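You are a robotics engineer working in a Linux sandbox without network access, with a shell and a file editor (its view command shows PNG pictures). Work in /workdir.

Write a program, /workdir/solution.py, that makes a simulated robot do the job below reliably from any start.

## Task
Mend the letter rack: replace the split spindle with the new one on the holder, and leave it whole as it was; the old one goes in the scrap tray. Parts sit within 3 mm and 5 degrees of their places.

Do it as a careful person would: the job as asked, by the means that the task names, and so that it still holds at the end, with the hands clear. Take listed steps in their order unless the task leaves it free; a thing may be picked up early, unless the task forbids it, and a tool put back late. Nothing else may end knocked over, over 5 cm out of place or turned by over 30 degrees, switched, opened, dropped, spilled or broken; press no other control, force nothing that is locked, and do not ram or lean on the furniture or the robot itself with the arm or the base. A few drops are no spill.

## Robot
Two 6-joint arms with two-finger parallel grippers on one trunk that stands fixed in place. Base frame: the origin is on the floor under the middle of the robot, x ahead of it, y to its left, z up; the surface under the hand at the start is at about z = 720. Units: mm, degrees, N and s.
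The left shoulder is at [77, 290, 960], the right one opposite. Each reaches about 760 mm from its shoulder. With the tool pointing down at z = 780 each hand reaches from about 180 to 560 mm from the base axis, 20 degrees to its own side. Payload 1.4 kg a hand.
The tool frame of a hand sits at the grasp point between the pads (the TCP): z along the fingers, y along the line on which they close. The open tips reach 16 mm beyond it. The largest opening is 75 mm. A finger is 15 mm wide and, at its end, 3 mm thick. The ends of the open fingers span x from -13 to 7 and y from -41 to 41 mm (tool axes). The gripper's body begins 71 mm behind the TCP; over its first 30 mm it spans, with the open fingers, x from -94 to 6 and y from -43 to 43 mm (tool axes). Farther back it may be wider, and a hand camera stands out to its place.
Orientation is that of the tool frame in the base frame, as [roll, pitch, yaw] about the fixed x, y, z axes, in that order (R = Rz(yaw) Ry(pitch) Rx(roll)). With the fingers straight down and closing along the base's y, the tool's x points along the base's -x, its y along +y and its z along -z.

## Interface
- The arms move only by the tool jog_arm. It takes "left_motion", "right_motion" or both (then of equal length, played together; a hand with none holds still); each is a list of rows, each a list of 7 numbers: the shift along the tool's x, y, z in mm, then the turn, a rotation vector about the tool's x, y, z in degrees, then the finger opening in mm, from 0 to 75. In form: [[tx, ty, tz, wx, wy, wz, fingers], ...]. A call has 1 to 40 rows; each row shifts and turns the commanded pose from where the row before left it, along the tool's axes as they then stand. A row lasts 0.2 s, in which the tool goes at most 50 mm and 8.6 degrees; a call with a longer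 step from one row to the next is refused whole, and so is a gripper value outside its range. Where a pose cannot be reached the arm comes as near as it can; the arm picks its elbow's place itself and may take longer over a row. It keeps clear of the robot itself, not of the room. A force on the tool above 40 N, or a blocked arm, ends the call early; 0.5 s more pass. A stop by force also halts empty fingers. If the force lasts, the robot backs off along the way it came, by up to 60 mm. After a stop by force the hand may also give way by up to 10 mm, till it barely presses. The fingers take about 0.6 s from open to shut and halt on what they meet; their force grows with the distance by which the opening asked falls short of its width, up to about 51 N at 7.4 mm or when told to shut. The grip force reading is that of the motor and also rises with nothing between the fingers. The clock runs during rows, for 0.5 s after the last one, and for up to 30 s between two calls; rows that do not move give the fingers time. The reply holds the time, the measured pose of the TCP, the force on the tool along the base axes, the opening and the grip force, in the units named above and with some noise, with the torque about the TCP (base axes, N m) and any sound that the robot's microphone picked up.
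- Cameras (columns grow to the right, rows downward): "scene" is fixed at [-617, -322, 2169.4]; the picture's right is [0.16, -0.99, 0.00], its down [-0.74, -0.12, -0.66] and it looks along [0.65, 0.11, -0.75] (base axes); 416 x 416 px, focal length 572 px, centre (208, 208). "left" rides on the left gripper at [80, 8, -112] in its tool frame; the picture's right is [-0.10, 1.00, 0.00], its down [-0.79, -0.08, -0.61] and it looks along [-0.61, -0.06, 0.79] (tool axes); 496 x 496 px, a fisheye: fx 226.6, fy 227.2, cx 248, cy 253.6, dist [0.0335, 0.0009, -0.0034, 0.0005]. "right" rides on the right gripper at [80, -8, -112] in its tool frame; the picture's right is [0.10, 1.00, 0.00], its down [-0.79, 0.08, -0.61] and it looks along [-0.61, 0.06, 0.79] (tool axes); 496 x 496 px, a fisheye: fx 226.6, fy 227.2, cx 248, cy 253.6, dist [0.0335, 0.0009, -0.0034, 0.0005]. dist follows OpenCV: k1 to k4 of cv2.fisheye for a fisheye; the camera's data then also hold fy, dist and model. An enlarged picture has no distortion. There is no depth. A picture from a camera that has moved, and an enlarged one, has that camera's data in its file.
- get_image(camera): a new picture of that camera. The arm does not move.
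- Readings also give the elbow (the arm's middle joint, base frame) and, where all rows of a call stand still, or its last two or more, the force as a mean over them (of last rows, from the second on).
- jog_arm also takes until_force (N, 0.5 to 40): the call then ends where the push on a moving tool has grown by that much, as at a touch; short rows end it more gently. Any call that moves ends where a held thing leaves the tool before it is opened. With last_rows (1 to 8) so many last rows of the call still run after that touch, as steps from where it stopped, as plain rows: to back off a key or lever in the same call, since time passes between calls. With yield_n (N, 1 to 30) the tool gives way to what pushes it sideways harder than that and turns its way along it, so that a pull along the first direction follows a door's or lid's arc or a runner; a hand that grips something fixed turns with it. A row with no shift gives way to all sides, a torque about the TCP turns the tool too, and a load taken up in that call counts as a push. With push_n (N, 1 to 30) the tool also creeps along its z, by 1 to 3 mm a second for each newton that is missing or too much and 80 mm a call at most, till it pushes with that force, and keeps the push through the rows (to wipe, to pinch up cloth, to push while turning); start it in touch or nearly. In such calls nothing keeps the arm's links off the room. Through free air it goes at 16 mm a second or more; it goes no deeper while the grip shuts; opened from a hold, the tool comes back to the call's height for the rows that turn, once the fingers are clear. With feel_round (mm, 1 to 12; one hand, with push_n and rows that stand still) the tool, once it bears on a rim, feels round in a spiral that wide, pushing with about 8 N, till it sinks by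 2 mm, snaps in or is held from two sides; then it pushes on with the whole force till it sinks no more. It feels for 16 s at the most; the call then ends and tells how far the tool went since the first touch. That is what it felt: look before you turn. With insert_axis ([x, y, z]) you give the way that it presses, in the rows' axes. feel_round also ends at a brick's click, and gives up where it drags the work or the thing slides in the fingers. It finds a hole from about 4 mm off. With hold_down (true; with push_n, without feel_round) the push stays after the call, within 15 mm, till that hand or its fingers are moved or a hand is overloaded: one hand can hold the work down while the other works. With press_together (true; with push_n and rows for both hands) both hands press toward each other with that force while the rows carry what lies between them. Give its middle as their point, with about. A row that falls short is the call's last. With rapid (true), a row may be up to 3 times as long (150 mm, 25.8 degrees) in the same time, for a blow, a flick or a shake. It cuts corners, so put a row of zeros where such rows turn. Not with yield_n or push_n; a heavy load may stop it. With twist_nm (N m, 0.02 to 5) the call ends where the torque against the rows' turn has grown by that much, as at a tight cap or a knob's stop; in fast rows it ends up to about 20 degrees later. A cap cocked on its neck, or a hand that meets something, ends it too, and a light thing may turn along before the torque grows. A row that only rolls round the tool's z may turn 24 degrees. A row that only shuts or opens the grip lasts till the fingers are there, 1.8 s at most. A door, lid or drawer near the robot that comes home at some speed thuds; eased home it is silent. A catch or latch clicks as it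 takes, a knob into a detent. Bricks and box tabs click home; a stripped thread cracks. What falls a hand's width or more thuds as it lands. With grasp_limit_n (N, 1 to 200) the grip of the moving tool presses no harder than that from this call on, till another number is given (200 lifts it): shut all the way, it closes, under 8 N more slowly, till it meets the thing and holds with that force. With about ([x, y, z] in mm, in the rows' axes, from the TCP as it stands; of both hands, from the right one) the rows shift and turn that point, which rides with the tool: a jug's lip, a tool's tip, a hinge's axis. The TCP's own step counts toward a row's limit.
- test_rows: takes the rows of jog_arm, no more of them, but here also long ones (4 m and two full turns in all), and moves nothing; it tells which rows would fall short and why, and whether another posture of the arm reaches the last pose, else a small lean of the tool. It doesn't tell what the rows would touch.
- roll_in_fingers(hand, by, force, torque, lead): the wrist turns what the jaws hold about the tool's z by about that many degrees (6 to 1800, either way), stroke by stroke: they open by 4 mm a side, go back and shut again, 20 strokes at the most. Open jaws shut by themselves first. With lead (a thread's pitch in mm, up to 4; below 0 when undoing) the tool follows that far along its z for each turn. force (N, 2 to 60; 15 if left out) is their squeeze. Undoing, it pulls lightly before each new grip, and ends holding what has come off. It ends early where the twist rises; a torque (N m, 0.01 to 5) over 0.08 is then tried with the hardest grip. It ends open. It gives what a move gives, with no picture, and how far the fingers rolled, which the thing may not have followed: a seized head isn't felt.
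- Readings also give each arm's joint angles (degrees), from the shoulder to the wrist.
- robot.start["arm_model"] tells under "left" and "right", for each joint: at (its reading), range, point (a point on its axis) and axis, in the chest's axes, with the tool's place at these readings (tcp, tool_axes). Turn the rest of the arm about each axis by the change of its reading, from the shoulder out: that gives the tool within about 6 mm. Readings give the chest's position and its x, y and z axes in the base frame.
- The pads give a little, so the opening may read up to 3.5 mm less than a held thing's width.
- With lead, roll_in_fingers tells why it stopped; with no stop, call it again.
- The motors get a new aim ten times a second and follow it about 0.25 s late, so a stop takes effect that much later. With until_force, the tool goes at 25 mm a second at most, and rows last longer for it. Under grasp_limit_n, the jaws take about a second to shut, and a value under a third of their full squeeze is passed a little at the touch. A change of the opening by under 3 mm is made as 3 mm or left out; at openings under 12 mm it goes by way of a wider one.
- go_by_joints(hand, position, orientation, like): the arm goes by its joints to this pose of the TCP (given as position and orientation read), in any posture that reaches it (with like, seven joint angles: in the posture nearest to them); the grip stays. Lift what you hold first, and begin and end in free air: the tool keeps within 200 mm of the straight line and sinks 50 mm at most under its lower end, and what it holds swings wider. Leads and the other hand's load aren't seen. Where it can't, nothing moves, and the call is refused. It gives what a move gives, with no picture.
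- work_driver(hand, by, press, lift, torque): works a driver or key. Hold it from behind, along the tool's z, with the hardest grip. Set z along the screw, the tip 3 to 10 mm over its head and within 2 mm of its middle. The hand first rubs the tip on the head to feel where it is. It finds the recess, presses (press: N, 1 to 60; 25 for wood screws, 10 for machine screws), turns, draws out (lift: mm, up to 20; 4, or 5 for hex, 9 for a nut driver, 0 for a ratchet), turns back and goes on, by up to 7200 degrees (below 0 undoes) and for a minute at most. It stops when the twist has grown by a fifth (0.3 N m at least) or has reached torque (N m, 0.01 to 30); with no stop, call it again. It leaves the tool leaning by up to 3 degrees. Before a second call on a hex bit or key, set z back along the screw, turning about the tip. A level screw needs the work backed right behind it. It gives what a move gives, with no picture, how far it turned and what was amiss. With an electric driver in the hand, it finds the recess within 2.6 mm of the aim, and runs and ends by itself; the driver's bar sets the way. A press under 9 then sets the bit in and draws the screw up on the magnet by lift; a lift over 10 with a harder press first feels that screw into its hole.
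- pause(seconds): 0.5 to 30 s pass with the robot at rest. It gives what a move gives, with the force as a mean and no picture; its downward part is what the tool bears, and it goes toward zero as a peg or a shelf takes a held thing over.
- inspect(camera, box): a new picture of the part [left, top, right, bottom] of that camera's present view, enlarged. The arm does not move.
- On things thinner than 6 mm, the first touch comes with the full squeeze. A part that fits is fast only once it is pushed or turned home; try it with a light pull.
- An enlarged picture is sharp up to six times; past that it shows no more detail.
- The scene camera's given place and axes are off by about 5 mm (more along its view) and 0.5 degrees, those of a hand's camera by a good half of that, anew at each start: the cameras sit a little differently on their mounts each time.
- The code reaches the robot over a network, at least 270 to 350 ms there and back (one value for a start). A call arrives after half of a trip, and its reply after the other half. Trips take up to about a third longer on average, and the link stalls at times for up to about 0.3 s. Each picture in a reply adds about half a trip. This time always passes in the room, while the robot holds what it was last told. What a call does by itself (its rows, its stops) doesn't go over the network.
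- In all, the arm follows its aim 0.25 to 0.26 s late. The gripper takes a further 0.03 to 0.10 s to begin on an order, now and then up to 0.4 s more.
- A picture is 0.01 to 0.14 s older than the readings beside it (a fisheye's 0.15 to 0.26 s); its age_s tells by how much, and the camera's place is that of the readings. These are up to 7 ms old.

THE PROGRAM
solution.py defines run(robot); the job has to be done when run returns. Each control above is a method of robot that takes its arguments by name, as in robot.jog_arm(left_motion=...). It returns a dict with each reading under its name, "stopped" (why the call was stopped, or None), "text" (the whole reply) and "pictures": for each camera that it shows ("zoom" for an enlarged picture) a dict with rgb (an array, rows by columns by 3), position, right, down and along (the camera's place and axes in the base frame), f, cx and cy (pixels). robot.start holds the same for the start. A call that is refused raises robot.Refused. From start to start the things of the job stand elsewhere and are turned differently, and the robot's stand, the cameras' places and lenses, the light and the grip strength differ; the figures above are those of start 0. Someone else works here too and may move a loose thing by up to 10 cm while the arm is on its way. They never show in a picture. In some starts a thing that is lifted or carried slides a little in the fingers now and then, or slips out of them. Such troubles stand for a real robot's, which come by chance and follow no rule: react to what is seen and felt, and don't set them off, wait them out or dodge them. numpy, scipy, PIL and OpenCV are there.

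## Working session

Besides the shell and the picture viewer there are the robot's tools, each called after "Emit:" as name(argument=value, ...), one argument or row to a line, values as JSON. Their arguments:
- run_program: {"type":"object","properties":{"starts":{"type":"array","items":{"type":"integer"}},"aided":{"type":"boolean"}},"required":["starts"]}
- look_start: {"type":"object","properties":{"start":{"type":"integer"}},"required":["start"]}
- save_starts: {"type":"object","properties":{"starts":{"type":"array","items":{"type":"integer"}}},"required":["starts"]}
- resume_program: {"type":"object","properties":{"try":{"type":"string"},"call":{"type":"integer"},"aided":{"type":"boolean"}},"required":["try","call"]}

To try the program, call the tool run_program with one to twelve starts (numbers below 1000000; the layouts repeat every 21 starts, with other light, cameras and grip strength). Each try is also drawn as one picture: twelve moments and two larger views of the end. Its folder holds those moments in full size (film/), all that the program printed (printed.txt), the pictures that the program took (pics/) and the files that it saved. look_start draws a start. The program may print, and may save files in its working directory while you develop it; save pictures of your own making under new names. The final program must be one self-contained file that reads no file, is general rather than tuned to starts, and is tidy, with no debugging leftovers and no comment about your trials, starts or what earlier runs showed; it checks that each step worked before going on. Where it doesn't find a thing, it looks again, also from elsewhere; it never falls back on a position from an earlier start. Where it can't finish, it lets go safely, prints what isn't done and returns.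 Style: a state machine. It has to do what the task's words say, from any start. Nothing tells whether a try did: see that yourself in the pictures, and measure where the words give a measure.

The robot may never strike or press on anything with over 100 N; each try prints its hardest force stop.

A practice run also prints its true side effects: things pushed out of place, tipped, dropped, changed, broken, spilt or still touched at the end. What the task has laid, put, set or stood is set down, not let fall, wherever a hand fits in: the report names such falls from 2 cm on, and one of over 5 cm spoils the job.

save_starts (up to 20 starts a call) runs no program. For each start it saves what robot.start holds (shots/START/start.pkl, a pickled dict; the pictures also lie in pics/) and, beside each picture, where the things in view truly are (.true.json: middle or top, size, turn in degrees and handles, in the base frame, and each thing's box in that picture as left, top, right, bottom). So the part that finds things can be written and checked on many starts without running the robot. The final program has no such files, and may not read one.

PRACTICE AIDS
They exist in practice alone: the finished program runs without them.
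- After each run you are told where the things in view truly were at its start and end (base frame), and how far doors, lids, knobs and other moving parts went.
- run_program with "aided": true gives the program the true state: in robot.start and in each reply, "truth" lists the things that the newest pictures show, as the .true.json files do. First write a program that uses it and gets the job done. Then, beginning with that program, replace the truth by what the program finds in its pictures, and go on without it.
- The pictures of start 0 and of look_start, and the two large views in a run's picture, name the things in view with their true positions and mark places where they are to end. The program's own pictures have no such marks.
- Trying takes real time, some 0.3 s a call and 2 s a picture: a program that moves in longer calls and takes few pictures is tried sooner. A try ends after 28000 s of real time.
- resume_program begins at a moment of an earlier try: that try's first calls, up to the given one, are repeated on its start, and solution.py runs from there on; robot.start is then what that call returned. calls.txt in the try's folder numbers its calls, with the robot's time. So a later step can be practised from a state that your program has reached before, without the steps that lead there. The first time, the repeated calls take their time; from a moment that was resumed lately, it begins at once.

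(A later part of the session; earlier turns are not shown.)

```bash
cd /workdir; cat src/65_world.py
```

```text
# ----------------------------------------------------------------------------
# What the robot knows of the table and the things on it
# ----------------------------------------------------------------------------

TABLE_AREA = ((120, 1000), (-650, 650))
DOUBTFUL, SEEN, SURE = 0.3, 0.5, 0.65


class Table:
    """The places at which pictures have shown the bare table top."""

    CELL = 10

    def __init__(self):
        xs, ys = (np.arange(a, b, self.CELL) for a, b in TABLE_AREA)
        self.cells = flat_poses(grid(xs, ys), [0], TABLE_Z)[:, :3, 3]
        self.bare = np.zeros((len(xs), len(ys)), np.uint8)

    def add(self, view):
        """Marks the cells that a picture shows bare, from near and not too low."""
        pixels, sights = view.pixels(self.cells), view.camera.point - self.cells
        seen = view.inside(pixels) & (norm(sights) < np.minimum(700, 3.5 * sights[:, 2]))
        columns, rows = pixels[seen].round().astype(int).T
        self.bare.reshape(-1)[seen] |= view.shares[rows, columns, TABLE] > 0.7

    def strike(self, point):
        """Takes the cells round a point off the map."""
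        self.bare.reshape(-1)[norm((self.cells - point)[:, :2]) < 100] = 0

    def _top(self):
        """The largest bare patch."""
        _, labels, sizes, _ = cv2.connectedComponentsWithStats(cv2.medianBlur(self.bare, 3), connectivity=4)
        return np.uint8(labels == 1 + sizes[1:, cv2.CC_STAT_AREA].argmax())

    def room(self, points):
        """How far the bare top reaches round each point."""
        room = cv2.distanceTransform(np.pad(self._top()[1:-1, 1:-1], 1), cv2.DIST_L2, 5) * self.CELL
        index = ((points[..., :2] - self.cells[0, :2]) / self.CELL).round().astype(int)
        index = np.clip(index, 0, np.array(room.shape) - 1)
        return room[index[..., 0], index[..., 1]]

    def inland(self, points):
        """How far each point lies within the outline of the top."""
        sides = ConvexHull(self.cells[self._top().ravel() > 0, :2]).equations
        return -(points[..., :2] @ sides[:, :2].T + sides[:, 2]).max(-1)

    def unexplained(self, things):
        """The cells within the outline that are neither bare nor by one of some things."""
        cells = self.cells[(self._top().ravel() == 0) & (self.inland(self.cells) > 30)]
        return cells[np.min([thing.distance(cells) for thing in things], 0) > 60]


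def around(point, reach=150):
    return [(value - reach, value + reach) for value in point[:2]]


class World:
    def __init__(self, robot):
        self.robot = robot
        self.hands = [Hand(robot.start, name) for name in SIDES]
        self.table, self.trunk = Table(), make_trunk()
        self.rack, self.holder, self.tray, self.leaflet = make_rack(), make_holder(), make_tray(), make_leaflet()
        self.rail, self.finials = make_rail(), [make_finial(), make_finial()]
        self.split, self.new = make_spindle("split spindle", WORN), make_spindle("new spindle", PALE)
        self.sound = [make_spindle("spindle", PALE), make_spindle("spindle", PALE)]
        self.new.sit(self.holder, pose([0, 0, HOLDER_FOOT]))
        self.seats = {self.rail: pose([0, 0, RAIL_FOOT])}
        for finial, x in zip(self.finials, (-POST_X, POST_X)):
            self.seats[finial] = pose([x, 0, FINIAL_FOOT])
        for spindle, x in zip([self.split, *self.sound], (0, -PITCH, PITCH)):
            self.seats[spindle] = pose([x, 0, SPINDLE_FOOT])
        for part, seat in self.seats.items():
            part.sit(self.rack, seat)
        self.things = [self.rack, self.holder, self.tray, self.leaflet, self.new, *self.seats]
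        self.seats[self.new] = self.seats[self.split]
        self.greyness = {x: 0.0 for x in (0, -PITCH, PITCH)}
        self.sounds = []

    @property
    def mapped(self):
        return not self.unmapped and all(hand.calibrated for hand in self.hands)

    @property
    def unmapped(self):
        """The things, parts aside, whose places are not known."""
        return [thing for thing in self.things if not thing.known and not isinstance(thing, Part)]

    @property
    def lost(self):
        return [thing for thing in self.things if not thing.known and isinstance(thing, Part)]

    def other(self, hand):
        return self.hands[1 - self.hands.index(hand)]

    def group(self, thing):
        """A thing and what sits in it."""
        return [thing] + [other for other in self.things if other.parent is thing]

    def known(self, without=()):
        return [thing for thing in self.things if thing.root.known and thing not in without]

    def obstacles(self, without=None):
        return [self.trunk] + self.known([without])

    def covers(self, bodies):
        """What may hide the bodies from a camera."""
        return [body for hand in self.hands for body in hand.bodies] + self.known(bodies)

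    def take(self, reply):
        """Takes over the readings and sounds of a reply."""
        for hand in self.hands:
            if hand.name + "_position" in reply:
                hand.take(reply)
        self.sounds += re.findall(r"heard: (.*)", reply["text"])
        return reply

    def picture(self, hand):
        picture = self.take(self.robot.get_image(camera=hand.name))["pictures"][hand.name]
        hand.camera.balance(picture)
        return View(picture, hand.camera)

    def close_up(self, hand, points):
        """An enlarged picture of some points and 25 mm round them."""
        pixels = hand.lens.pixels(points)
        low, high = pixels.min(0), pixels.max(0)
        margin = 25 * hand.lens.focal[0] / norm(points - hand.camera.point).min()
        half = int(np.clip((high - low).max() / 2 + margin, 42, 130))
        middle = np.clip((low + high) / 2, half, hand.lens.size - half).astype(int)
        reply = self.robot.inspect(camera=hand.name, box=np.r_[middle - half, middle + half].tolist())
        return View(self.take(reply)["pictures"]["zoom"], hand.camera)

    def _merit(self, fit, bodies):
        """The confirmed share of some bodies' outlines. The rail's holes add to it: they tell which way up it is."""
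        if self.rail is not bodies[0] or not fit.edges:
            return fit.share(*bodies)
        view = fit.edges[0].view
        face = 12 * (apply(inverse(self.rail.world), view.camera.point)[2] > 6)
        points = [[(x + step, 0, face) for x in PITCH * np.arange(-2, 3)] for step in (-8, 0, 8)]
        before, holes, after = view.sample(view.pixels(apply(self.rail.world, points)))[..., 0] + 5
        return fit.share(self.rail) + max(0, 0.8 - np.median(holes / np.minimum(before, after)))

    def _try_poses(self, view, frame, bodies, poses, spread, least=0):
        """(merit, fit, pose) for some poses of a frame, each fitted to a picture of bodies, the best first.
        Staying counts for a pose. Those with less than so many confirmed points are left out."""
        before, found = frame.local, []
        for frame.local in poses:
            fit = Fit({frame: spread}).follow([view], bodies, self.covers(bodies), np.clip(bodies[0].size / 15, 4, 12))
            (confirmed, shown), merit = fit.support(*bodies), self._merit(fit, bodies)
            stays = max(norm((frame.local - before)[:3, 3]), turn_between(frame.local, before)) < 8
            if confirmed >= least:
                found.append(((merit > DOUBTFUL, (merit + 0.15 * stays - 0.4) * shown), merit, fit, frame.local))
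        frame.local = before
        return [item[1:] for item in sorted(found, key=lambda item: item[0], reverse=True)]

    def _floor(self, point):
        """The thing whose floor lies under a point, and that floor's height; or None and 0."""
        for host in (self.tray, self.rack, self.holder):
            low, high = host.solids[0].cloud.min(0), host.solids[0].cloud.max(0)
            local = apply(inverse(host.world), point)
            if host.known and ((low < local) & (local < high))[:2].all():
                return host, high[2]
        return None, 0.0

    def _on_floor(self, view, part, T):
        """A part's pose, moved along the line of sight onto the floor that it shows against."""
        middle, height = apply(T, part.centre), apply(T, part.cloud)[:, 2].min() - TABLE_Z
        sight = (view.camera.point - middle) / (view.camera.point - middle)[2]
        return shifted(T, sight * (self._floor(middle + (10 - height) * sight)[1] - height))

    def _free_seats(self, part):
        """(host, seat) for the seats that a part belongs in and no other part has taken."""
        seats = [(self.rack, self.seats[part])] + [(self.holder, pose([0, 0, HOLDER_FOOT]))] * (part is self.new)
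        return [(host, seat) for host, seat in seats
                if host.known and not any(np.allclose(other.local, seat) for other in self.group(host)[1:])]

    def locate(self, hand, view, thing, area, spread=(10, 10, 0, 0, 0, 8), guesses=()):
        """Searches a picture for a loose thing. If a close-up confirms it, moves it there."""
        group = self.group(thing)
        search = Search(view, group, self.covers(group))
        poses = [T for rest, period in thing.rests for T in search.find(rest, period, area)]
        if isinstance(thing, Part):
            poses = [self._on_floor(view, thing, thing.alike(T)) for T in poses
                     if self.table.inland(apply(T, thing.centre)) > 15]
        tried = self._try_poses(view, thing, group, [*guesses, *poses], spread)
        while tried and tried[0][0] > DOUBTFUL:
            poses = np.array([T for _, _, T in tried])
            near = norm(apply(poses, [thing.centre]) - apply(poses[0], thing.centre))[:, 0] < thing.size
            close = self.close_up(hand, apply(poses[0], thing.cloud))
            for merit, fit, T in self._try_poses(close, thing, group, poses[near][:10], spread, 20)[:1]:
                if merit > SEEN:
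                    thing.local = T
                    return fit
            tried = list(itertools.compress(tried, ~near))
        return None

    def _guesses(self, part):
        """Poses in which a lost part would not stand out from the table: in or on a seat, or in the letter slot."""
        seats = [shifted(host.world @ seat, height * UP)
                 for host, seat in self._free_seats(part) for height in (0, part.depth)]
        slot = flat_poses(grid([x for x in range(-75, 76, 15) if x], (19, 27, 36, 45)), [0], BASE_TOP)
        return seats + [self.rack.world @ spot @ rest for spot in slot for rest, _ in part.rests if part is self.rail]

    def recover(self, hand, part, area):
        """Searches a new picture for a lost part: resting on a floor, in a seat, or else askew."""
        part.ride_on(None)
        view, found = self.picture(hand), []
        for spread, favour in (((10, 10, 3, 0, 0, 8), 0.2), ((10, 10, 5, 6, 6, 8), 0.0)):
            fit = self.locate(hand, view, part, area, spread, self._guesses(part))
            found += [(self._merit(fit, [part]) + favour, favour > 0, part.local)] if fit else []
            if found and found[0][0] > SURE + favour:
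                break
        part.known = part.fallen = bool(found)
        if found:
            _, level, part.local = max(found, key=lambda item: item[0])
            resting, part.spread = self._on_floor(view, part, part.local), ASKEW
            if level and abs(resting[2, 3] - part.point[2]) < 7:
                part.local, part.spread = resting, FLAT
            for host, seat in self._free_seats(part):
                if lean(part.world) < 6 and norm(part.point - apply(host.world, seat[:3, 3])) < 6:
                    part.sit(host, seat)
            if part is self.split and self._floor(part.middle)[0] is self.tray:
                part.ride_on(self.tray)
        return part.known

    def _find_in_fingers(self, hand, view, so_far):
        """Tries which way a held part has slid or swung between the pads."""
        slides = [pose([x, 0, z]) for x, z in grid((-6, 0, 6), (-6, 0, 6))]
        swings = [turned([0, way * angle, 0]) for angle in (10, 20, 30, 45, 60, 75, 90, 120, 150) for way in (1, -1)]
        poses = [pose(PADS) @ change @ pose(-np.array(PADS)) @ hand.grip.local for change in slides + swings]
        for merit, _, T in self._try_poses(view, hand.grip, [hand.held], poses, (4, 1, 4, 2, 8, 2), 30)[:1]:
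            if merit > max(SEEN, so_far + 0.2):
                hand.grip.local = T

    def survey(self):
        """Calibrates the hands on the rack, maps the table and searches it for what is not yet known."""
        views = {hand: self.picture(hand) for hand in self.hands}
        rack, place = self.rack, self.rack.local
        fits = {hand: self.locate(hand, view, rack, TABLE_AREA, (15, 15, 15, 4, 4, 8))
                for hand, view in views.items()}
        seeing = [hand for hand in self.hands if fits[hand]]
        if not seeing:
            return
        if rack.known and norm(rack.point - place[:3, 3]) < 20:
            rack.local, spread = place, (3, 3, 0, 0, 0, 2)
        else:
            rack.sit(None, flat_poses([rack.point[:2]], [heading(rack.world[:3, 0])], TABLE_Z)[0])
            spread = (50, 50, 0, 0, 0, 20)
        fit = Fit({rack: spread, **{hand: hand.spread for hand in seeing}})
        fit.match([edges for hand in seeing for edges in fits[hand].edges])
        for hand in seeing:
            hand.calibrated = True
            self.table.add(views[hand])
            for thing in self.unmapped:
                thing.known = bool(self.locate(hand, views[hand], thing, TABLE_AREA))

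    def _align(self, hand, views, reach):
        free = {thing: thing.spread for thing in self.known([self.leaflet]) if thing.parent is None}
        free[hand] = hand.spread
        if hand.held:
            free[hand.grip] = (2, 1, 2, 2, 5, 2)
        bodies = self.known([self.leaflet])
        fit = Fit(free).follow(views[:1], bodies, self.covers(bodies), reach)
        return fit.follow(views, bodies, self.covers(bodies), 2.5) if views[1:] else fit

    def _doubtful(self, fit, wanted, close):
        """The loose things that a fit should have confirmed and has not. A part seen close must fit well."""
        loose = [thing for thing in self.known([self.leaflet]) if thing.parent is None]
        limits = {thing: (25, DOUBTFUL / 2) for thing in loose}
        limits.update({thing: (5, SURE if close and isinstance(thing, Part) else SEEN)
                       for thing in loose if thing in wanted})
        return [thing for thing, (shown, share) in limits.items()
                if fit.support(*self.group(thing))[1] > shown and fit.share(*self.group(thing)) < share]

    def look(self, hand, wanted, points=None):
        """Corrects the hand and the things in its view, and searches for those that have moved."""
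        views = [self.picture(hand)] + ([] if points is None else [self.close_up(hand, points)])
        wanted = [thing.root for thing in wanted]
        fit = self._align(hand, views, 8)
        for reach in (4, 16):
            if set(self._doubtful(fit, wanted, views[1:])) & set(wanted):
                confirmed = fit.support(*self.things)[0]
                fit.undo()
                other = self._align(hand, views, reach)
                fit = other if other.support(*self.things)[0] > confirmed else fit
                fit.redo()
        doubtful = self._doubtful(fit, wanted, views[1:])
        held = fit.share(hand.held) if hand.held else 1.0
        if doubtful or held < SURE:
            moved = [thing for root in doubtful for thing in self.group(root)]
            if fit.share(*self.known([hand.held, *moved])) < SEEN:
                fit.undo()
            if held < SURE:
                self._find_in_fingers(hand, views[-1], held)
            fits = [self.locate(hand, views[0], thing, around(thing.point), guesses=[thing.local])
                    for thing in doubtful]
            close_ups = [found.edges[0].view for found in fits if found]
            fit = self._align(hand, views + close_ups, 3 if close_ups else 8)
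        self.table.add(views[0])
        if self.split.parent is self.rack and fit.share(self.rack) > SEEN:
            self._tell_spindles(views[0])
        return fit

    def _tell_spindles(self, view):
        """Takes the spindle that has looked the most weathered so far for the split one."""
        spindles = [self.split, *self.sound]
        for spindle in spindles:
            pixels = view.pixels(apply(spindle.world, np.outer(np.arange(14, 82, 3), UP)))
            shown = view.inside(pixels) & (view.cast([spindle, *self.covers([spindle])], pixels)[1] == 0)
            shares = colour_shares(view.sample(pixels[None]))[0, shown]
            self.greyness[spindle.local[0, 3]] += (shares[:, WORN] - 1.5 * shares[:, PALE]).sum()
        for spindle, x in zip(spindles, sorted(self.greyness, key=self.greyness.get, reverse=True)):
            self.seats[spindle] = pose([x, 0, SPINDLE_FOOT])
            spindle.sit(self.rack, self.seats[spindle])
        self.seats[self.new] = self.seats[self.split]
```

```bash
cd /workdir; cat src/70_plan.py
```

```text
# ----------------------------------------------------------------------------
# Planning: which hand goes where, how it is turned, and by which way
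# ----------------------------------------------------------------------------

HOVER_Z = TABLE_Z + 135
AMPLE = 20.0
FLOOR = TABLE_Z - 3  # the fingertips may brush the table
HANDY_X, HANDY_REACH = 230.0, 520.0  # a part is easy to take beyond this x, and up to so far from a shoulder
HOLDS = (55.5, 47, 27, 18.5, -10)  # places on the rail, between its holes, at which to press it down


class Trouble(Exception):
    """A step cannot be done as planned."""


class Moved(Trouble):
    """A thing is no longer where the plan needs it."""


class Places:
    """Poses at which a part may be set down in a host or on the table, every way round, with their costs."""

    def __init__(self, part, host, poses, costs):
        self.host = host
        self.poses = (poses[:, None] @ part.symmetries).reshape(-1, 4, 4)
        self.costs = np.repeat(costs, len(part.symmetries)).astype(float)


def clearance(spheres, obstacles):
    """For each set of spheres, its least distance from the table and the obstacles, up to AMPLE."""
    centres, radii = spheres
    gaps = np.minimum(centres[..., 2] - FLOOR, AMPLE + radii)
    for thing in obstacles:
        reach = thing.size / 2 + thing.margin + AMPLE
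        near = norm(centres - thing.middle) < reach + radii
        if near.any():
            gaps[near] = np.minimum(gaps[near], thing.distance(centres[near]) - thing.margin)
    return (gaps - radii).min(-1)


def separation(spheres, others):
    """For each set of spheres, its least distance from one other set."""
    centres, radii = spheres
    gaps = (cdist(centres.reshape(-1, 3), others[0]) - others[1]).min(1)
    return (gaps.reshape(centres.shape[:-1]) - radii).min(-1)


def raised(poses, heights):
    poses = poses.copy()
    poses[..., 2, 3] += heights
    return poses


def hover(poses, load=NO_LOAD, least=35.0):
    """The poses lifted till the fingertips and a load pass over everything."""
    lowest = apply(poses, np.r_[load, [(0, 0, 20)]])[..., 2].min(-1)
    return raised(poses, np.maximum(HOVER_Z - lowest, least))


def scarce(amount, least, enough):
    """A cost that is nothing for enough, 2 for the least that will do, and infinite below that."""
    return np.where(amount < least, np.inf, 2 * (np.maximum(enough - amount, 0) / (enough - least)) ** 2)


def fingertip(poses):
    """The point of the shut fingertips, in the tool frame, that touches a level face."""
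    down = np.clip(-5 * poses[..., 2, :3], -1, 1)
    return down * [5.6, 2.8, 0] + [0.8, 0, 16]


def leverage(hold_x):
    """How many times harder than the pull a hand must press on the rail, hold_x towards that post."""
    return (POST_X + RACK_END) / (hold_x + RACK_END)


class Planner:
    def __init__(self, world):
        self.world = world
        self.hands = world.hands
        self.rng = np.random.default_rng(0)
        self.doubt = 0.0

    def firmness(self, force):
        """The cost of having only so much force for a finial's catch. It grows with each failure."""
        return (3 + 18 * self.doubt) * scarce(force, 10, 28)

    def rank(self, hand, poses, costs, part=None, grasp=None, count=1, other_at=None, slack=0):
        """Costs and indices of the best few poses that the hand can come down to from above, to take or leave
        a part, with its fingertips in its camera's sight. The other hand is at home, or at other_at. With slack,
        the hand may brush things by that much."""
        load, opening = (part.seen_from(grasp), part.opening(grasp)) if part else (NO_LOAD, 0)
        tool = tool_spheres(opening, hand.arm.side)
        costs = costs + self.doubt * self.rng.random(len(poses))
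        costs += scarce(poses[:, 2, :3] @ hand.camera.local[:3, 3], -120, 40)
        costs[(poses[:, 2] @ np.c_[tool[:, :3], np.ones(len(tool))].T - tool[:, 3]).min(1) < FLOOR] = np.inf
        order = np.flatnonzero(np.isfinite(costs))
        costs[order] += scarce(hand.room(poses[order]), 5, 15) + scarce(hand.room(hover(poses[order], load)), 3, 8)
        order = np.argsort(costs)[:min(np.isfinite(costs).sum(), 3000)]
        obstacles, other, found = self.world.obstacles(part), self.world.other(hand), []
        beside = other.spheres(other.home if other_at is None else other_at, other.gap)
        sight = np.linspace(hand.camera.local[:3, 3], PADS, 20)[:-2]
        for begin in range(0, len(order), 50):
            batch = order[begin:begin + 50]
            if len(found) == count and costs[batch[0]] > found[-1][0]:
                break
            stages = np.array([poses[batch], raised(poses[batch], 15), hover(poses[batch], load)])
            spheres = hand.spheres(stages, opening)
            gaps = clearance(spheres, obstacles) + slack
            total = costs[batch] + scarce(gaps[0], 1, 4) / 4 + scarce(gaps[1:].min(0), 1, 6) / 2
            total += scarce(separation((spheres[0][::2], spheres[1]), beside).min(0), 8, 30)
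            total += 3 * (clearance((apply(poses[batch], sight), 0.0), obstacles) < 0)
            found = sorted(found + [item for item in zip(total, batch) if np.isfinite(item[0])])[:count]
        return found

    def place(self, hand, part, grasp, places, other_at=None):
        """The cost and the pose of the best of a part's places; or None."""
        poses = places.poses @ grasp
        costs = places.costs + scarce(-np.abs(poses[:, 2, 1]), -0.85, -0.5)
        if places.host and part in self.world.finials:
            costs += self.firmness(np.maximum(hand.arm.strength(poses, -1), 10))
            costs += scarce(-abs(grasp[2, 1]), -0.35, -0.3)
        found = self.rank(hand, poses, costs, part, grasp, other_at=other_at)
        return (found[0][0], places.poses[found[0][1]]) if found else None

    def set_down(self, hand, places):
        """The best of some places for the held part, as the hands stand now; or None."""
        placing = self.place(hand, hand.held, hand.grasp, places, self.world.other(hand).world)
        return placing and placing[1]

    def parking(self, part, lays=None):
        """Places for a part on the bare table, away from other things, best before the rack, so far within
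        reach that it still is if someone moves it, and so far from the edges that it cannot roll off if it slips."""
        table, things = self.world.table, self.world.known([part])
        spots = flat_poses(grid(range(200, 700, 25), range(-500, 501, 25)), [0], TABLE_Z)
        poses, costs = part.laid(spots, lays or part.lays)
        points = apply(poses, part.spheres[:, :3])
        apart = np.min([thing.distance(points).min(-1) - thing.margin for thing in things], 0)
        costs += scarce(table.room(points).min(-1), 25, 70) + scarce(apart, 30, 80)
        middles = points.mean(1)[:, :2]
        costs += scarce(table.inland(middles), 25, 200) * (0.5 if part is self.world.rail else 2.5)
        costs += scarce(cdist(middles, table.unexplained(things)[:, :2]).min(1, initial=200), 30, 200)
        reach = cdist(middles, [hand.arm.base[:2] for hand in self.hands]).min(1)
        costs += 2 * scarce(np.minimum(middles[:, 0] - HANDY_X, HANDY_REACH - reach), -60, 100)
        away = middles - part.middle[:2]
        costs += norm(away) / 300 + 0.5 * (1 + unit(away) @ self.world.rack.world[:2, 1])
        best = np.argsort(costs)[:min(np.isfinite(costs).sum(), 100000 // len(part.symmetries))]
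        places = Places(part, None, poses[best], costs[best])
        places.costs += turn_between(places.poses, part.world) / 120
        return places

    def destination(self, part):
        """The places at which a part is to end: the split spindle in the tray, with at least one end on its
        floor; any other part in its seat, the way round that it was if it can."""
        tray, rack = self.world.tray, self.world.rack
        if part is self.world.split:
            spots = tray.world @ flat_poses(grid((-22, 0, 22), (-8, 8)), (0, 15), TRAY_FLOOR)
            return Places(part, tray, *part.laid(spots, part.lays))
        places = Places(part, rack, (rack.world @ self.world.seats[part])[None], [0])
        places.costs += 3 * (part.symmetries[:, part.axis, part.axis] < 0)
        return places

    def stopover(self, hand):
        """Where to park the held part so that it can be taken on from there, or else anywhere, if need be
        slanting as it is; or None."""
        part = hand.held
        places, goal = self.parking(part), self.destination(part)
        ends = np.outer([-60, 60], np.eye(3)[part.axis]) + part.centre
        first = T = self.set_down(hand, places)
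        if first is None:
            return self.set_down(hand, self.parking(part, every_way(0, part.world[:3, :3])))
        for _ in range(20):
            if T is None or self.carry(part, part.settled(T), goal):
                break
            places.costs[norm(apply(places.poses, ends) - apply(T, ends)).max(-1) < 70] = np.inf
            T = self.set_down(hand, places)
        return first if T is None else T

    def picks(self, part, T, count=1, slack=0):
        """(cost, hand, grasp) for the ways to take a part that lies in a pose, the best first."""
        options = []
        for hand, (cost, grasp) in itertools.product(self.hands, part.grasps):
            found = self.rank(hand, T @ part.symmetries @ grasp, cost, part, grasp, count, slack=slack)
            options += [(total, hand, part.symmetries[index] @ grasp) for total, index in found]
        return sorted(options, key=lambda option: option[0])

    def carry(self, part, T, places, slack=0):
        """The best hand and grasp for bringing a part from a pose to one of some places; or None."""
        best, plan = np.inf, None
        for cost, hand, grasp in self.picks(part, T, slack=slack):
            if cost + places.costs.min(initial=np.inf) >= best:
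                break
            placing = self.place(hand, part, grasp, places)
            if placing and cost + placing[0] < best:
                best, plan = cost + placing[0], (hand, grasp)
        return plan

    def transfer(self, part, places):
        """The hand and grasp for bringing a part to one of some places, or else to a stopover; or None."""
        plan = self.carry(part, part.world, places)
        for slack in (0, 2, 4, 7):
            plan = plan or self.carry(part, part.world, self.parking(part), slack)
        return plan

    def _holds(self, hand, side):
        """Costs, places along the rail and poses for pressing the rack down with shut fingertips."""
        rack = self.world.rack.world
        turns = np.array([pose(rotation=hand_rotation(azimuth, tilt, roll)) for azimuth in range(0, 360, 15)
                          for tilt in range(10, 75, 12) for roll in range(-90, 91, 45)])
        turns[:, :3, 3] = -(turns[:, :3, :3] @ fingertip(turns)[..., None])[..., 0]
        places = np.repeat(HOLDS, len(turns))
        poses = np.tile(turns, (len(HOLDS), 1, 1))
        poses[:, :3, 3] += apply(rack, np.outer(side * places, [1, 0, 0]) + RAIL_TOP * UP)
        angles = hand.arm.solve(poses)[0]
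        lead = hand.arm.give(angles, [0, 0, 16], -14 * UP) * leverage(places)[:, None]
        costs = (norm(lead) / 20) ** 2 + (angles[:, 5] / 120) ** 2
        costs += self.firmness(hand.arm.strength(poses, -1) / leverage(places))
        found = self.rank(hand, raised(poses, 5), costs, count=1200)
        order = [index for _, index in found]
        return np.array([cost for cost, _ in found]), places[order], poses[order]

    def pull(self, finial):
        """The pulling hand with its pose on the finial, and the holding hand's place and pose on the rack."""
        side = np.sign(finial.local[0, 3])
        holds = {hand: self._holds(self.world.other(hand), side) for hand in self.hands}
        spheres = {hand: self.world.other(hand).spheres(holds[hand][2], 0) for hand in self.hands}
        best, plan, parking = np.inf, None, self.parking(finial)
        for cost, hand, grasp in self.picks(finial, finial.world, count=4):
            T = finial.world @ grasp
            cost += self.firmness(hand.arm.strength(T, 1)) + 4 * hand.arm.give(hand.arm.solve(T)[0], PADS, UP)[3] ** 2
            costs, places, poses = holds[hand]
            worth = np.flatnonzero(cost + costs < best)
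            if not len(worth):
                continue
            centres, radii = spheres[hand]
            gaps = [separation((centres[worth], radii), hand.spheres(stage, finial.opening(grasp)))
                    for stage in (T, raised(T, 20), hover(T))]
            total = cost + costs[worth] + scarce(np.min(gaps, axis=0), 3, 15)
            if total.min() < best and self.place(hand, finial, grasp, parking):
                index = worth[total.argmin()]
                best = total.min()
                plan = hand, grasp, places[index], inverse(self.world.rack.world) @ poses[index]
        return plan

    def overlook(self, point):
        """A hand, and a pose from which its camera looks down on a point, if it can unhindered; or None."""
        stances = list(itertools.product(range(-180, 180, 30), (0, 15, 30), (40, 130, 220)))
        eyes = np.array([pose([*point[:2], TABLE_Z + 300]) @ turned([0, 0, azimuth])
                         @ pose([-back, 0, 0], hand_rotation(0, tilt)) for azimuth, tilt, back in stances])
        _, tilts, backs = np.transpose(stances)
        costs = backs / 50 + np.abs(np.degrees(np.arctan2(backs, 300)) - tilts - 10) / 15
        sights = point + np.arange(30, 150, 6)[:, None] * unit(eyes[:, None, :3, 3] - point)
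        costs += np.clip(12 - clearance((sights, 0.0), self.world.obstacles()), 0, 16) / 3
        options = []
        for hand in self.hands:
            poses = eyes @ pose(-hand.camera.local[:3, 3])
            options += [(cost, hand, poses[index]) for cost, index in self.rank(hand, poses, costs)]
        return min(options, key=lambda option: option[0])[1:] if options else None

    def _sweep(self, hand, A, B):
        """Poses from A to B by evenly turning joints, without a dip."""
        poses = hand.arm.forward(np.linspace(*hand.arm.solve(np.array([A, B]))[0], 50))
        poses[:, 2, 3] = np.maximum(poses[:, 2, 3], np.linspace(A[2, 3], B[2, 3], 50))
        return poses

    def route(self, hand, goal):
        """Legs that lead a hand up, and over everything to a pose; or None."""
        other = self.world.other(hand)
        beside, obstacles = other.spheres(other.world, other.gap, True), self.world.obstacles(hand.held)
        rise = line(hand.world, hover(hand.world, hand.load, 0.0), 50)
        rise = rise[:max(np.cumprod(hand.room(rise) > min(2, hand.room(hand.world) - 0.5)).sum(), 1)]
        top = rise[-1]
        apart = separation(hand.spheres(rise, hand.gap, True), beside)
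        for wanted, vias, lift in itertools.product((12, 4, 4 - 4 * self.doubt), ([], [hand.home]), (0, 40, 90)):
            if apart.min() < min(wanted, apart[0] - 3):
                continue
            stops = [top, raised(top, lift), *vias, raised(goal, lift), goal]
            legs = [self._sweep(hand, A, B) for A, B in zip(stops, stops[1:])]
            path = np.concatenate(legs)
            spheres = hand.spheres(path, hand.gap, True)
            gaps = np.minimum(clearance(spheres, obstacles), separation(spheres, beside))
            room = hand.room(path)
            if gaps.min() >= min(wanted, gaps[0] - 2, gaps[-1] - 2) and room.min() >= min(1, room[0] - 1):
                return [rise] + legs
        return None
```

```bash
cd /workdir; cat src/90_job.py
```

```text
# ----------------------------------------------------------------------------
# The job, as a state machine
# ----------------------------------------------------------------------------

State = enum.Enum("State", "SURVEY SEEK PULL_FINIAL LIFT_RAIL PARK SCRAP FIT_SPINDLE FIT_RAIL FIT_FINIAL CHECK CLEAR")

MOST_STEPS = 60
MOST_FAILURES = 6
MOST_FINDS = 8
REGRASP_AFTER = 2  # failures after which a held part is set down and taken anew
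SNUG, SEATED = 2.5, 4.5  # how high a part may stand in its seat, before and after a light push
NUDGES = [(0, 0), (0, 0), (0, 1.5), (0, -1.5), (1.5, 0), (-1.5, 0)]

# Points from above which to look: round the rack, in its frame, and all over the table.
ROUND_ABOUT = [(0, -130, 0), (0, 30, 0), (-160, -40, 0), (160, -40, 0), (0, 170, 0)]
ALL_OVER = flat_poses(grid((300, 550), (-300, 0, 300)), [0], TABLE_Z)[:, :3, 3]


class Job:
    def __init__(self, robot):
        self.world = World(robot)
        self.planner = Planner(self.world)
        self.motion = Motion(self.world, self.planner)
        self.fast = set(self.world.finials)
        self.checked, self.failures = False, 0

    def run(self):
        for _ in range(MOST_STEPS):
            state, part = self.due()
            if state is State.CLEAR or self.failures > MOST_FAILURES:
                break
            print(state.name, part.name if part else "")
            trouble = self.attempt(getattr(self, state.name.lower()), part)
            if trouble:
                self.failures += (not isinstance(trouble, Moved)) + 2 * (state in (State.SURVEY, State.SEEK))
                self.attempt(self.back_off)
            elif state not in (State.SURVEY, State.SEEK, State.PARK):
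                self.failures = 0
            self.planner.doubt = 0.5 * self.failures
        self.clear()

    def attempt(self, step, *arguments):
        """Runs a step. Returns what went wrong, if anything did."""
        try:
            step(*arguments)
        except (Trouble, self.world.robot.Refused) as trouble:
            print("  trouble:", trouble)
            return trouble
        return None

    def undone(self):
        """The states that the parts' places still call for, in their order, each with its part."""
        world, rack = self.world, self.world.rack
        out = [spindle for spindle in (world.new, *world.sound) if spindle.parent is not rack]
        on = [finial for finial in world.finials if finial.parent is rack]
        steps = [(State.PULL_FINIAL, finial) for finial in on if out]
        if out and world.rail.parent is rack:
            steps += [(State.LIFT_RAIL, world.rail)]
        if world.split.parent is not world.tray:
            steps += [(State.SCRAP, world.split)]
        steps += [(State.FIT_SPINDLE, spindle) for spindle in out]
        if out or world.rail.parent is not rack:
            steps += [(State.FIT_RAIL, world.rail)]
        steps += [(State.FIT_FINIAL, finial) for finial in sorted(world.finials, key=lambda finial: not finial.hand)
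                  if out or finial not in self.fast.intersection(on)]
        return steps + [(State.CHECK, None)] * (not self.checked)

    def due(self):
        """The next state, and the part that it deals with."""
        world = self.world
        steps = [(state, part) for state, part in self.undone() if part is None or part in world.things]
        state, part = steps[0] if steps else (State.CLEAR, None)
        if world.lost:
            state, part = State.SEEK, world.lost[0]
        if not world.mapped:
            state, part = State.SURVEY, None
        for hand in world.hands:
            if hand.held and (hand.held is not part or self.failures == REGRASP_AFTER):
                return State.PARK, hand.held
        return state, part

    # The states

    def survey(self, _):
        """Looks from one place after another till the things are found. The job can go on without a leaflet."""
        world = self.world
        first = not any(hand.calibrated for hand in world.hands)
        for count, lookout in enumerate(LOOKOUTS):
            for hand in world.hands:
                self.motion.travel(hand, hand.lookout(*lookout))
                self.motion.fingers(hand, 0)
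            world.survey()
            if count >= first and world.mapped:
                return
        world.things = [thing for thing in world.things if thing.known or thing is not world.leaflet]
        if not world.mapped:
            raise Trouble("not found: " + ", ".join(thing.name for thing in world.unmapped))

    def seek(self, part):
        """Looks for a lost part where it was last, round the rack and all over. Each find is looked at again
        from above; it counts when it is in a seat or the tray, or when two looks agree on it."""
        world, finds = self.world, []
        points = [part.middle, *apply(world.rack.world, ROUND_ABOUT), *ALL_OVER]
        while points and len(finds) < MOST_FINDS:
            for hand, point in self.vantages([points.pop(0)]):
                world.look(hand, [])
                if world.recover(hand, part, around(point, 300)):
                    if part.parent or any(norm(part.middle - find) < 15 for find in finds):
                        return
                    finds.append(part.middle)
                    points.insert(0, part.middle)
                    part.lose()
        if part is world.split:
            world.things.remove(part)
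        raise Trouble(f"the {part.name} is not to be found")

    def pull_finial(self, finial):
        """One hand holds the rack down while the other pulls ever harder, till the finial comes off."""
        world, motion = self.world, self.motion
        plan = self.planner.pull(finial)
        if plan is None:
            raise Trouble("the hands cannot both reach the rack")
        hand, grasp, place, hold = plan
        helper = world.other(hand)
        motion.go_home(hand)
        self.approach(helper, world.rack, hold, 0, 12)
        if abs(motion.lower(helper, helper, world.rack.world @ hold)) > 7:
            raise Trouble("the fingertips missed the rail")
        holding = Push(helper, fingertip(helper.world), -1)
        self.approach(hand, finial, grasp, finial.opening(grasp), 22)
        self.fast.discard(finial)
        self.grip(hand, finial, grasp)
        seat, pulling, heard = finial.world, Push(hand, PADS, 1), len(world.sounds)
        for force in np.arange(5, min(pulling.most + 2, holding.most / leverage(place) + 4), 2):
            motion.press({holding: leverage(place) * force + 2, pulling: force})
            if world.sounds[heard:] or finial.point[2] > seat[2, 3] + 10:
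                break
        motion.ease(hand)
        if not world.sounds[heard:] and finial.point[2] < seat[2, 3] + 7:
            raise Trouble("the finial does not come off")
        self.draw_out(hand, seat, finial.depth + 8)
        motion.ease(helper)
        motion.straight(helper, raised(helper.world, 12))
        self.confirm(hand, [], apply(finial.world, finial.cloud))

    def lift_rail(self, rail):
        self.fetch(rail, self.planner.parking)

    def park(self, part):
        planned = self.planner.stopover(part.hand)
        if planned is None:
            raise Trouble(f"there is no place to set the {part.name} down")
        if not -OVERSHOOT < self.deliver(part, None, planned)[0] < 15:
            self.world.table.strike(part.middle)
            raise Trouble(f"the {part.name} does not come to rest on the table")
        self.release(part, None)

    def scrap(self, split):
        world = self.world
        hand = self.fetch(split, self.planner.destination)
        if not -OVERSHOOT < self.bring(split)[0] < 10:
            raise Trouble("the split spindle does not come to rest in the tray")
        self.let_go(hand).lose()
        self.motion.straight(hand, hover(hand.world))
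        self.confirm(hand, [world.tray])
        world.recover(hand, split, around(world.tray.point))
        if split.parent is not world.tray:
            raise Trouble("the split spindle is not to be seen in the tray")

    def fit_spindle(self, spindle):
        self.insert(spindle)
        self.release(spindle, self.world.rack)

    def fit_rail(self, rail):
        self.insert(rail)
        self.release(rail, self.world.rack)

    def fit_finial(self, finial):
        """Sets a finial on its post, and presses ever harder till it clicks."""
        heard = len(self.world.sounds)
        hand = self.insert(finial)
        pressing, resting = Push(hand, PADS, -1), finial.world
        for force in np.arange(7, pressing.most + 2.5, 2.5):
            self.motion.press({pressing: force})
            if any("snap" in sound or "click" in sound for sound in self.world.sounds[heard:]):
                self.fast.add(finial)
                self.release(finial, self.world.rack)
                return
        self.motion.ease(hand)
        self.draw_out(hand, resting, finial.depth + 6)
        raise Trouble("the finial does not click on")

    def check(self, _):
        """Finds the split spindle anew, and looks at the rack from one place after another till each of its
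        parts has been seen in its seat."""
        world, rack = self.world, self.world.rack
        if world.split in world.things:
            world.split.lose()
            self.seek(world.split)
        unseen = world.group(rack)[1:]
        for hand, _ in self.vantages(apply(rack.world, ROUND_ABOUT)):
            fit = world.look(hand, [rack], apply(rack.world, rack.cloud))
            unseen = [part for part in unseen if fit.share(part) < SEEN]
            if not unseen:
                self.checked = True
                return
        for part in unseen:
            part.lose()
        raise Trouble("not seen in its seat: " + ", ".join(part.name for part in unseen))

    def clear(self):
        """Sets down what the hands still hold, takes them away and tells how the job stands."""
        for hand in self.world.hands:
            if hand.held:
                self.attempt(self.park, hand.held)
            if hand.held:
                self.attempt(self.abandon, hand)
        for hand in self.world.hands:
            self.attempt(self.motion.go_home, hand)
        left = [state.name + (f" ({part.name})" if part else "") for state, part in self.undone()]
        print("Not done: " + ", ".join(left) if left else "The letter rack is mended.")

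    # Their steps

    def back_off(self):
        """Stops pushing, and lets go of what has not come out of its seat."""
        for hand in sorted(self.world.hands, key=lambda hand: not hand.held):
            self.motion.ease(hand)
            if hand.held and hand.held.origin:
                (host, seat), hand.held.origin = hand.held.origin, None
                if hand.held.point[2] < seat[2, 3] + (host.point[2] if host else 0) + 10:
                    self.let_go(hand).sit(host, seat)

    def abandon(self, hand):
        """Lowers the held part where it is till it rests on something, and leaves it there."""
        self.motion.lower(hand, hand, raised(hand.world, TABLE_Z - hand.point[2]))
        self.let_go(hand)

    def vantages(self, points):
        """Brings a camera over one point after another, and yields the hand that carries it with the point."""
        for point in points:
            hand, lookout = self.planner.overlook(point) or (None, None)
            if hand:
                self.motion.go_home(self.world.other(hand))
                self.motion.travel(hand, lookout)
                self.motion.fingers(hand, 0)
                yield hand, point

    def confirm(self, hand, things, points=None):
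        """Looks, and makes sure that the things are where they are taken to be."""
        fit = self.world.look(hand, things, points)
        for thing in things:
            if max(fit.share(thing), fit.share(*self.world.group(thing.root))) < DOUBTFUL:
                thing.root.known = thing is hand.held
                raise Trouble(f"the {thing.name} is not to be seen where it was")
            if thing is not thing.root and fit.support(thing)[1] > 30 and fit.share(thing) < 0.1:
                thing.lose()
                raise Trouble(f"the {thing.name} is not to be seen in its seat")

    def approach(self, hand, thing, local, opening, height):
        """Brings an empty hand to some height above a pose on a thing, looking on the way."""
        planned = thing.world @ local
        self.motion.travel(hand, hover(planned))
        self.motion.fingers(hand, opening)
        self.confirm(hand, [thing])
        if effort(planned, thing.world @ local) > 0.7:
            raise Moved(f"the {thing.root.name} has moved")
        self.motion.straight(hand, raised(thing.world @ local, height))
        self.confirm(hand, [thing], apply(thing.world @ local, [PADS]))
        if effort(planned, thing.world @ local) > 0.7:
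            raise Moved(f"the {thing.root.name} has moved")
        self.motion.settle(hand, hand, thing.world @ local, level=False)

    def grip(self, hand, part, grasp):
        self.motion.straight(hand, raised(part.world @ grasp, 2))
        self.motion.settle(hand, hand, part.world @ grasp)
        opening = hand.opening
        self.motion.fingers(hand, 0)
        if not max(LEAST_GAP, part.width(grasp) - 11) < hand.gap < part.width(grasp) + 2.5:
            self.motion.fingers(hand, opening)
            part.lose()
            raise Trouble(f"the fingers missed the {part.name}")
        part.origin = part.parent, part.local
        hand.hold(part)

    def draw_out(self, hand, start, height):
        self.motion.lift(hand, start, height)
        hand.held.origin = None

    def fetch(self, part, places_for):
        """Takes a part, unless a hand holds it already, so that it can be brought to one of its places."""
        if part.hand:
            return part.hand
        plan = self.planner.transfer(part, places_for(part))
        if plan is None:
            raise Trouble(f"no hand can take the {part.name}")
        hand, grasp = plan
        self.motion.go_home(self.world.other(hand))
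        self.approach(hand, part, grasp, part.opening(grasp), 22)
        host, start = part.parent, part.world
        self.grip(hand, part, grasp)
        self.draw_out(hand, start, part.depth + 6 if host else 6)
        self.confirm(hand, [host] if host else [], apply(part.world, part.cloud))
        return hand

    def bring(self, part):
        """Delivers the held part to its destination, or parks it to be taken in another way."""
        places = self.planner.destination(part)
        planned = self.planner.set_down(part.hand, places)
        if planned is None:
            self.park(part)
            raise Trouble(f"the {part.name} cannot be brought to its place as it is held")
        return self.deliver(part, places.host, planned)

    def deliver(self, part, host, planned):
        """Brings the held part down on a place in a host or on the table. Returns its height, and the place."""
        hand, motion = part.hand, self.motion
        goal = planned @ hand.grasp
        place = Frame(planned)
        place.ride_on(host)
        things = [part, host] if host else []
        motion.travel(hand, hover(goal, hand.load))
        self.confirm(hand, things)
        if effort(goal, place.world @ hand.grasp) > 0.7:
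            raise Moved(f"the {part.name} or its place has moved")
        motion.straight(hand, raised(place.world, part.depth + 12) @ hand.grasp)
        self.confirm(hand, things, apply(part.world, part.cloud))
        motion.settle(hand, part, place.world, level=False)
        return motion.lower(hand, part, place.world), place

    def insert(self, part):
        """Brings a part into its seat. If it catches, lifts it, looks again and tries a little to the side."""
        world, motion = self.world, self.motion
        hand = self.fetch(part, self.planner.destination)
        height, place = self.bring(part)
        for nudge in NUDGES:
            if height > SNUG:
                motion.press({Push(hand, PADS, -1): 4})
                motion.ease(hand)
                height = motion.lower(hand, part, place.world)
            if abs(height) <= SEATED:
                return hand
            motion.lift(hand, place.world, max(height, 0) + 5)
            self.confirm(hand, [part, world.rack], apply(part.world, part.cloud))
            goal = shifted(place.world, world.rack.world[:3, :2] @ nudge)
            motion.settle(hand, part, goal, level=False)
            height = motion.lower(hand, part, goal)
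        raise Trouble(f"the {part.name} stops {height:.0f} mm from its seat")

    def let_go(self, hand):
        self.motion.ease(hand)
        opening, part = hand.held.opening(hand.grasp), hand.let_go()
        self.motion.fingers(hand, opening)
        return part

    def release(self, part, host):
        """Lets go of a part that rests in its seat or on the table, and sees that it stays there."""
        hand, part.spread, part.fallen = part.hand, FLAT, False
        self.let_go(hand).sit(host, self.world.seats[part] if host else part.settled(part.world))
        if not host:
            self.motion.straight(hand, hand.world @ pose([0, 0, -15]))
        self.motion.straight(hand, raised(hand.world, 35 if host else 25))
        self.confirm(hand, [part], apply(part.world, part.cloud))


def run(robot):
    Job(robot).run()
```

```bash
cd /workdir; cat src/80_motion.py src/60_hand.py
```

```text
# ----------------------------------------------------------------------------
# Moving the soft arms
# ----------------------------------------------------------------------------

LASTING_LEAD = 55.0  # mm by which a command may lead its hand when a call ends
OVERSHOOT = 12.0  # mm by which a hand goes on below its goal while it meets nothing


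def effort(A, B):
    """How many rows the steps from poses A to poses B take at full pace."""
    return np.maximum(norm(B[..., :3, 3] - A[..., :3, 3]) / 40, turn_between(A, B) / 7.5)


class Push:
    """A hand's push on what it touches now: at a point of the tool, upwards (way 1) or downwards (way -1)."""

    def __init__(self, hand, point, way):
        self.hand, self.force = hand, 0.0
        self.angles = hand.arm.solve(hand.read)[0]
        self.origin = hand.read @ inverse(hand.arm.forward(self.angles))
        self.lead = hand.arm.give(self.angles + hand.errors, point, way * UP)
        self.most = hand.arm.strength(hand.read, way)
        self.softness = norm((self.commands([1.0])[0] - hand.read)[:3, 3])

    def commands(self, forces):
        return self.origin @ self.hand.arm.forward(self.angles + np.outer(np.minimum(forces, self.most), self.lead))


class Motion:
    def __init__(self, world, planner):
        self.world, self.planner = world, planner

    def _jog(self, steps):
        """Leads each of some hands' commands through its poses, one to a row."""
        rows = {hand.name + "_motion": hand.rows(poses) for hand, poses in steps.items()}
        reply = self.world.take(self.world.robot.jog_arm(**rows))
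        halted = reply["stopped"] or ("out of reach" in reply["text"] and "a pose is out of reach")
        if halted:
            self.world.take(self.world.robot.pause(seconds=1))
        for hand in self.world.hands:
            if "now the measured one" in reply["text"] or (halted and hand in steps):
                hand.command = hand.read
            elif hand in steps:
                hand.command = steps[hand][-1]
        for hand in self.world.hands:
            if hand.held and hand.gap < LEAST_GAP:
                part = hand.let_go()
                part.lose()
                raise Trouble(f"the {part.name} slipped out")
        if halted:
            raise Trouble(halted)

    def play(self, hand, commands, still=0):
        """Leads a hand's command through some poses, and then rests for some rows."""
        steps = [hand.command]
        for command in commands:
            steps += list(line(steps[-1], command, 1 + int(effort(steps[-1], command))))
        steps = steps[1:] + steps[-1:] * still
        room = hand.arm.solve(np.array([hand.command, *steps]))[1]
        if room.min() < min(1.0, room[0] - 0.5):
            raise Trouble("a pose is out of reach")
        for begin in range(0, len(steps), 40):
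            self._jog({hand: steps[begin:begin + 40]})

    def fingers(self, hand, opening):
        if hand.opening != opening:
            hand.opening = opening
            self.play(hand, [], still=4)

    def glide(self, hand, path, pace=0.6):
        """Follows a path of closely spaced poses, setting off and arriving gently."""
        run = np.r_[0, np.cumsum(effort(path[:-1], path[1:]))]
        if run[-1] > 0.05:
            parts = np.linspace(0, 1, 3 + int(run[-1] / pace))[1:]
            spots = np.interp(parts ** 2 * (3 - 2 * parts) * run[-1], run, np.arange(len(path)))
            index = np.minimum(spots.astype(int), len(path) - 2)
            poses = [between(path[k], path[k + 1], spot - k) for k, spot in zip(index, spots)]
            self.play(hand, hand.commands(np.array(poses)))

    def straight(self, hand, goal):
        self.glide(hand, line(hand.world, goal, 50), pace=0.3)

    def travel(self, hand, goal):
        """Goes up and over to a pose. If the other hand bars the way, that one goes home first."""
        other = self.world.other(hand)
        legs = self.planner.route(hand, goal)
        if legs is None:
            self._follow(other, self.planner.route(other, other.home))
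            legs = self.planner.route(hand, goal)
        self._follow(hand, legs)

    def _follow(self, hand, legs):
        if legs is None:
            raise Trouble(f"there is no free way for the {hand.name} hand")
        for leg in legs:
            self.glide(hand, leg, pace=0.45 if hand.held else 0.6)
            if norm((hand.command - hand.read)[:3, 3]) > 12:
                hand.command = hand.read
        hand.command = between(hand.command, hand.read, 1 / 3)

    def go_home(self, hand):
        if effort(hand.world, hand.home) > 1:
            self.travel(hand, hand.home)

    def steer(self, hand, frame, goal, rise=None):
        """One step of a frame of the hand towards a pose; with rise, to above or below it."""
        shift = 0.7 * (goal[:3, 3] - frame.point)
        if rise is not None:
            shift[2] = rise
        turn = rotvec(goal @ inverse(frame.world))
        turn *= 0.6 * (norm(turn) > 0.5)
        self.play(hand, [pose(frame.point + shift) @ turned(turn) @ pose(-frame.point) @ hand.command])

    def settle(self, hand, frame, goal, level=True):
        """Brings a frame of the hand to a pose; with level false, only to above or below it."""
        for _ in range(8):
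            off = goal[:3, 3] - frame.point
            if norm(off * [1, 1, 0.6 * level]) < 0.7 and turn_between(goal, frame.world) < 0.9:
                break
            self.steer(hand, frame, goal, None if level else 0.0)

    def lower(self, hand, frame, goal):
        """Lowers a frame of the hand towards a pose till it meets something. Returns its height above it."""
        free_lag = hand.lag + 8
        while hand.lag < free_lag + 5 and frame.point[2] > goal[2, 3] - OVERSHOOT:
            before = frame.point[2]
            self.steer(hand, frame, goal if hand.lag < free_lag + 3 else frame.world, -2.5)
            if frame.point[2] < before - 1.5:
                free_lag = max(hand.lag, free_lag - 2)
        return frame.point[2] - goal[2, 3]

    def lift(self, hand, start, height):
        """Draws the held part straight up to some height above a pose."""
        while hand.held.point[2] < start[2, 3] + height:
            if hand.lag < -25:
                raise Trouble(f"the {hand.held.name} is stuck")
            self.steer(hand, hand.held, start, 3.5)

    def press(self, forces):
        """Raises some pushes together to their forces for a moment, then eases them to what can last."""
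        lead = max(push.softness * min(force, push.most) for push, force in forces.items())
        count, lasting = 3 + int(lead / 25), min(1.0, LASTING_LEAD / lead)
        steps = {}
        for push, force in forces.items():
            ramps = [np.linspace(push.force, force, count)[1:], [force] * 2]
            ramps += [np.linspace(force, lasting * force, count)[1:]] if lasting < 1 else []
            steps[push.hand], push.force = push.commands(np.concatenate(ramps)), lasting * force
        self._jog(steps)

    def ease(self, hand):
        """Stops pushing."""
        self.play(hand, line(hand.command, hand.read, 1 + int(5 * effort(hand.command, hand.read))), still=1)


# ----------------------------------------------------------------------------
# A hand: where it truly is, what it holds and what it has been told
# ----------------------------------------------------------------------------

PADS = (-2, 0, 8)
LEAST_GAP = 3.0
NO_LOAD = np.zeros((0, 3))

# Where the left hand overlooks the table from: x, y and azimuth. The right hand mirrors it.
LOOKOUTS = [(320, 140, 0), (300, 320, 0), (420, 110, -25), (300, 300, 30), (230, 120, -10)]
LOOKOUT_Z = 1060

# Spheres round an arm, as blends of its elbow, two wrist joints and wrist motor, with their radii.
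ARM_SPHERES = np.array([(1, 0, 0, 0, 60), (0.75, 0.25, 0, 0, 65), (0.5, 0.5, 0, 0, 58), (0.25, 0.75, 0, 0, 50),
                        (0, 1, 0, 0, 48), (0, 0, 1, 0, 44), (0, 0, 0, 1, 46)])


class Hand(Frame):
    """The true tool frame: the readings, corrected by joint errors that the pictures reveal."""

    def __init__(self, start, name):
        super().__init__()
        self.name = name
        self.arm = Arm(start, name)
        self.errors, self.calibrated = np.zeros(6), False
        self.mount = Frame(None, self)
        self.grip = Frame(pose(PADS), self)
        self.held = None
        self.fingers = [Body("finger", finger_solids(side), None, self) for side in (1, -1)]
        self.palm = Body("palm", palm_solids(), None, self)
        self.take(start)
        self.command, self.opening = self.read, 75
        picture = start["pictures"][name]
        self.camera = Camera(inverse(self.read) @ picture_pose(picture), self.mount)
        self.camera.balance(picture)
        self.lens = View(picture, self.camera)
        Fit({self.mount: (3, 3, 3, 0, 0, 0)}).follow([self.lens], self.fingers, [self.palm], 6)
        self.home = self.lookout(*LOOKOUTS[1])

    def lookout(self, x, y, azimuth):
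        return pose([x, y * self.arm.side, LOOKOUT_Z], hand_rotation(azimuth * self.arm.side, 30))

    def take(self, reply):
        """Takes over the readings of a reply."""
        rotation = Rotation.from_euler("xyz", reply[self.name + "_orientation"], degrees=True)
        self.read = pose(reply[self.name + "_position"], rotation.as_matrix())
        self.angles = np.array(reply[self.name + "_joint angles"])[JOINTS]
        self.gap = reply[self.name + "_finger_gap"]
        for side, finger in zip((1, -1), self.fingers):
            finger.local = pose([0, side * self.gap / 2, 0])
        self._origin = self.read @ inverse(self.arm.forward(self.angles))
        self.adjust(self.errors, 0.0)

    def state(self):
        return self.errors

    def adjust(self, state, change):
        self.errors = state + change
        self.local = self._origin @ self.arm.forward(self.angles + self.errors)

    @property
    def spread(self):
        """How far each joint's error may be off, in degrees."""
        return [0.7] * 6 if self.calibrated else [1.2, 0.8, 0.8, 2.0, 2.5, 2.5]

    @property
    def bodies(self):
        return [*self.fingers, self.palm]

    @property
    def grasp(self):
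        """The hand's pose in the frame of the held part."""
        return inverse(self.held.world) @ self.world

    @property
    def load(self):
        """The outermost points of the held part, in the tool frame."""
        return self.held.seen_from(self.grasp) if self.held else NO_LOAD

    @property
    def lag(self):
        """How far the hand stands above its command."""
        return self.read[2, 3] - self.command[2, 3]

    def spheres(self, poses, opening, loaded=False):
        """Centres and radii of spheres that fill the hand and arm at each pose."""
        own = tool_spheres(round(opening), self.arm.side)
        if loaded and self.held:
            own = np.r_[own, np.c_[apply(inverse(self.grasp), self.held.spheres[:, :3]), self.held.spheres[:, 3]]]
        arm = ARM_SPHERES[:, :4] @ self.arm.solve(poses)[2]
        return np.concatenate([apply(poses, own[:, :3]), arm], -2), np.r_[own[:, 3], ARM_SPHERES[:, 4]]

    def hold(self, part):
        self.held, part.hand = part, self
        self.grip.local = pose(PADS)
        part.ride_on(self.grip)

    def let_go(self):
        part, self.held = self.held, None
        part.hand = None
        part.ride_on(None)
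        return part

    def commands(self, poses):
        """The commands that bring the hand truly to the poses."""
        return self.arm.forward(self.arm.solve(poses, self.errors)[0].clip(*(self.arm.limits + [1.5, -1.5]).T))

    def room(self, poses):
        """The least room that the poses leave to a joint's end."""
        return self.arm.solve(poses, self.errors)[1]

    def rows(self, commands):
        """Rows of jog_arm that lead through the commanded poses."""
        steps = [inverse(a) @ b for a, b in zip([self.command, *commands], commands)]
        return [[*step[:3, 3].tolist(), *rotvec(step).tolist(), float(self.opening)] for step in steps]
```

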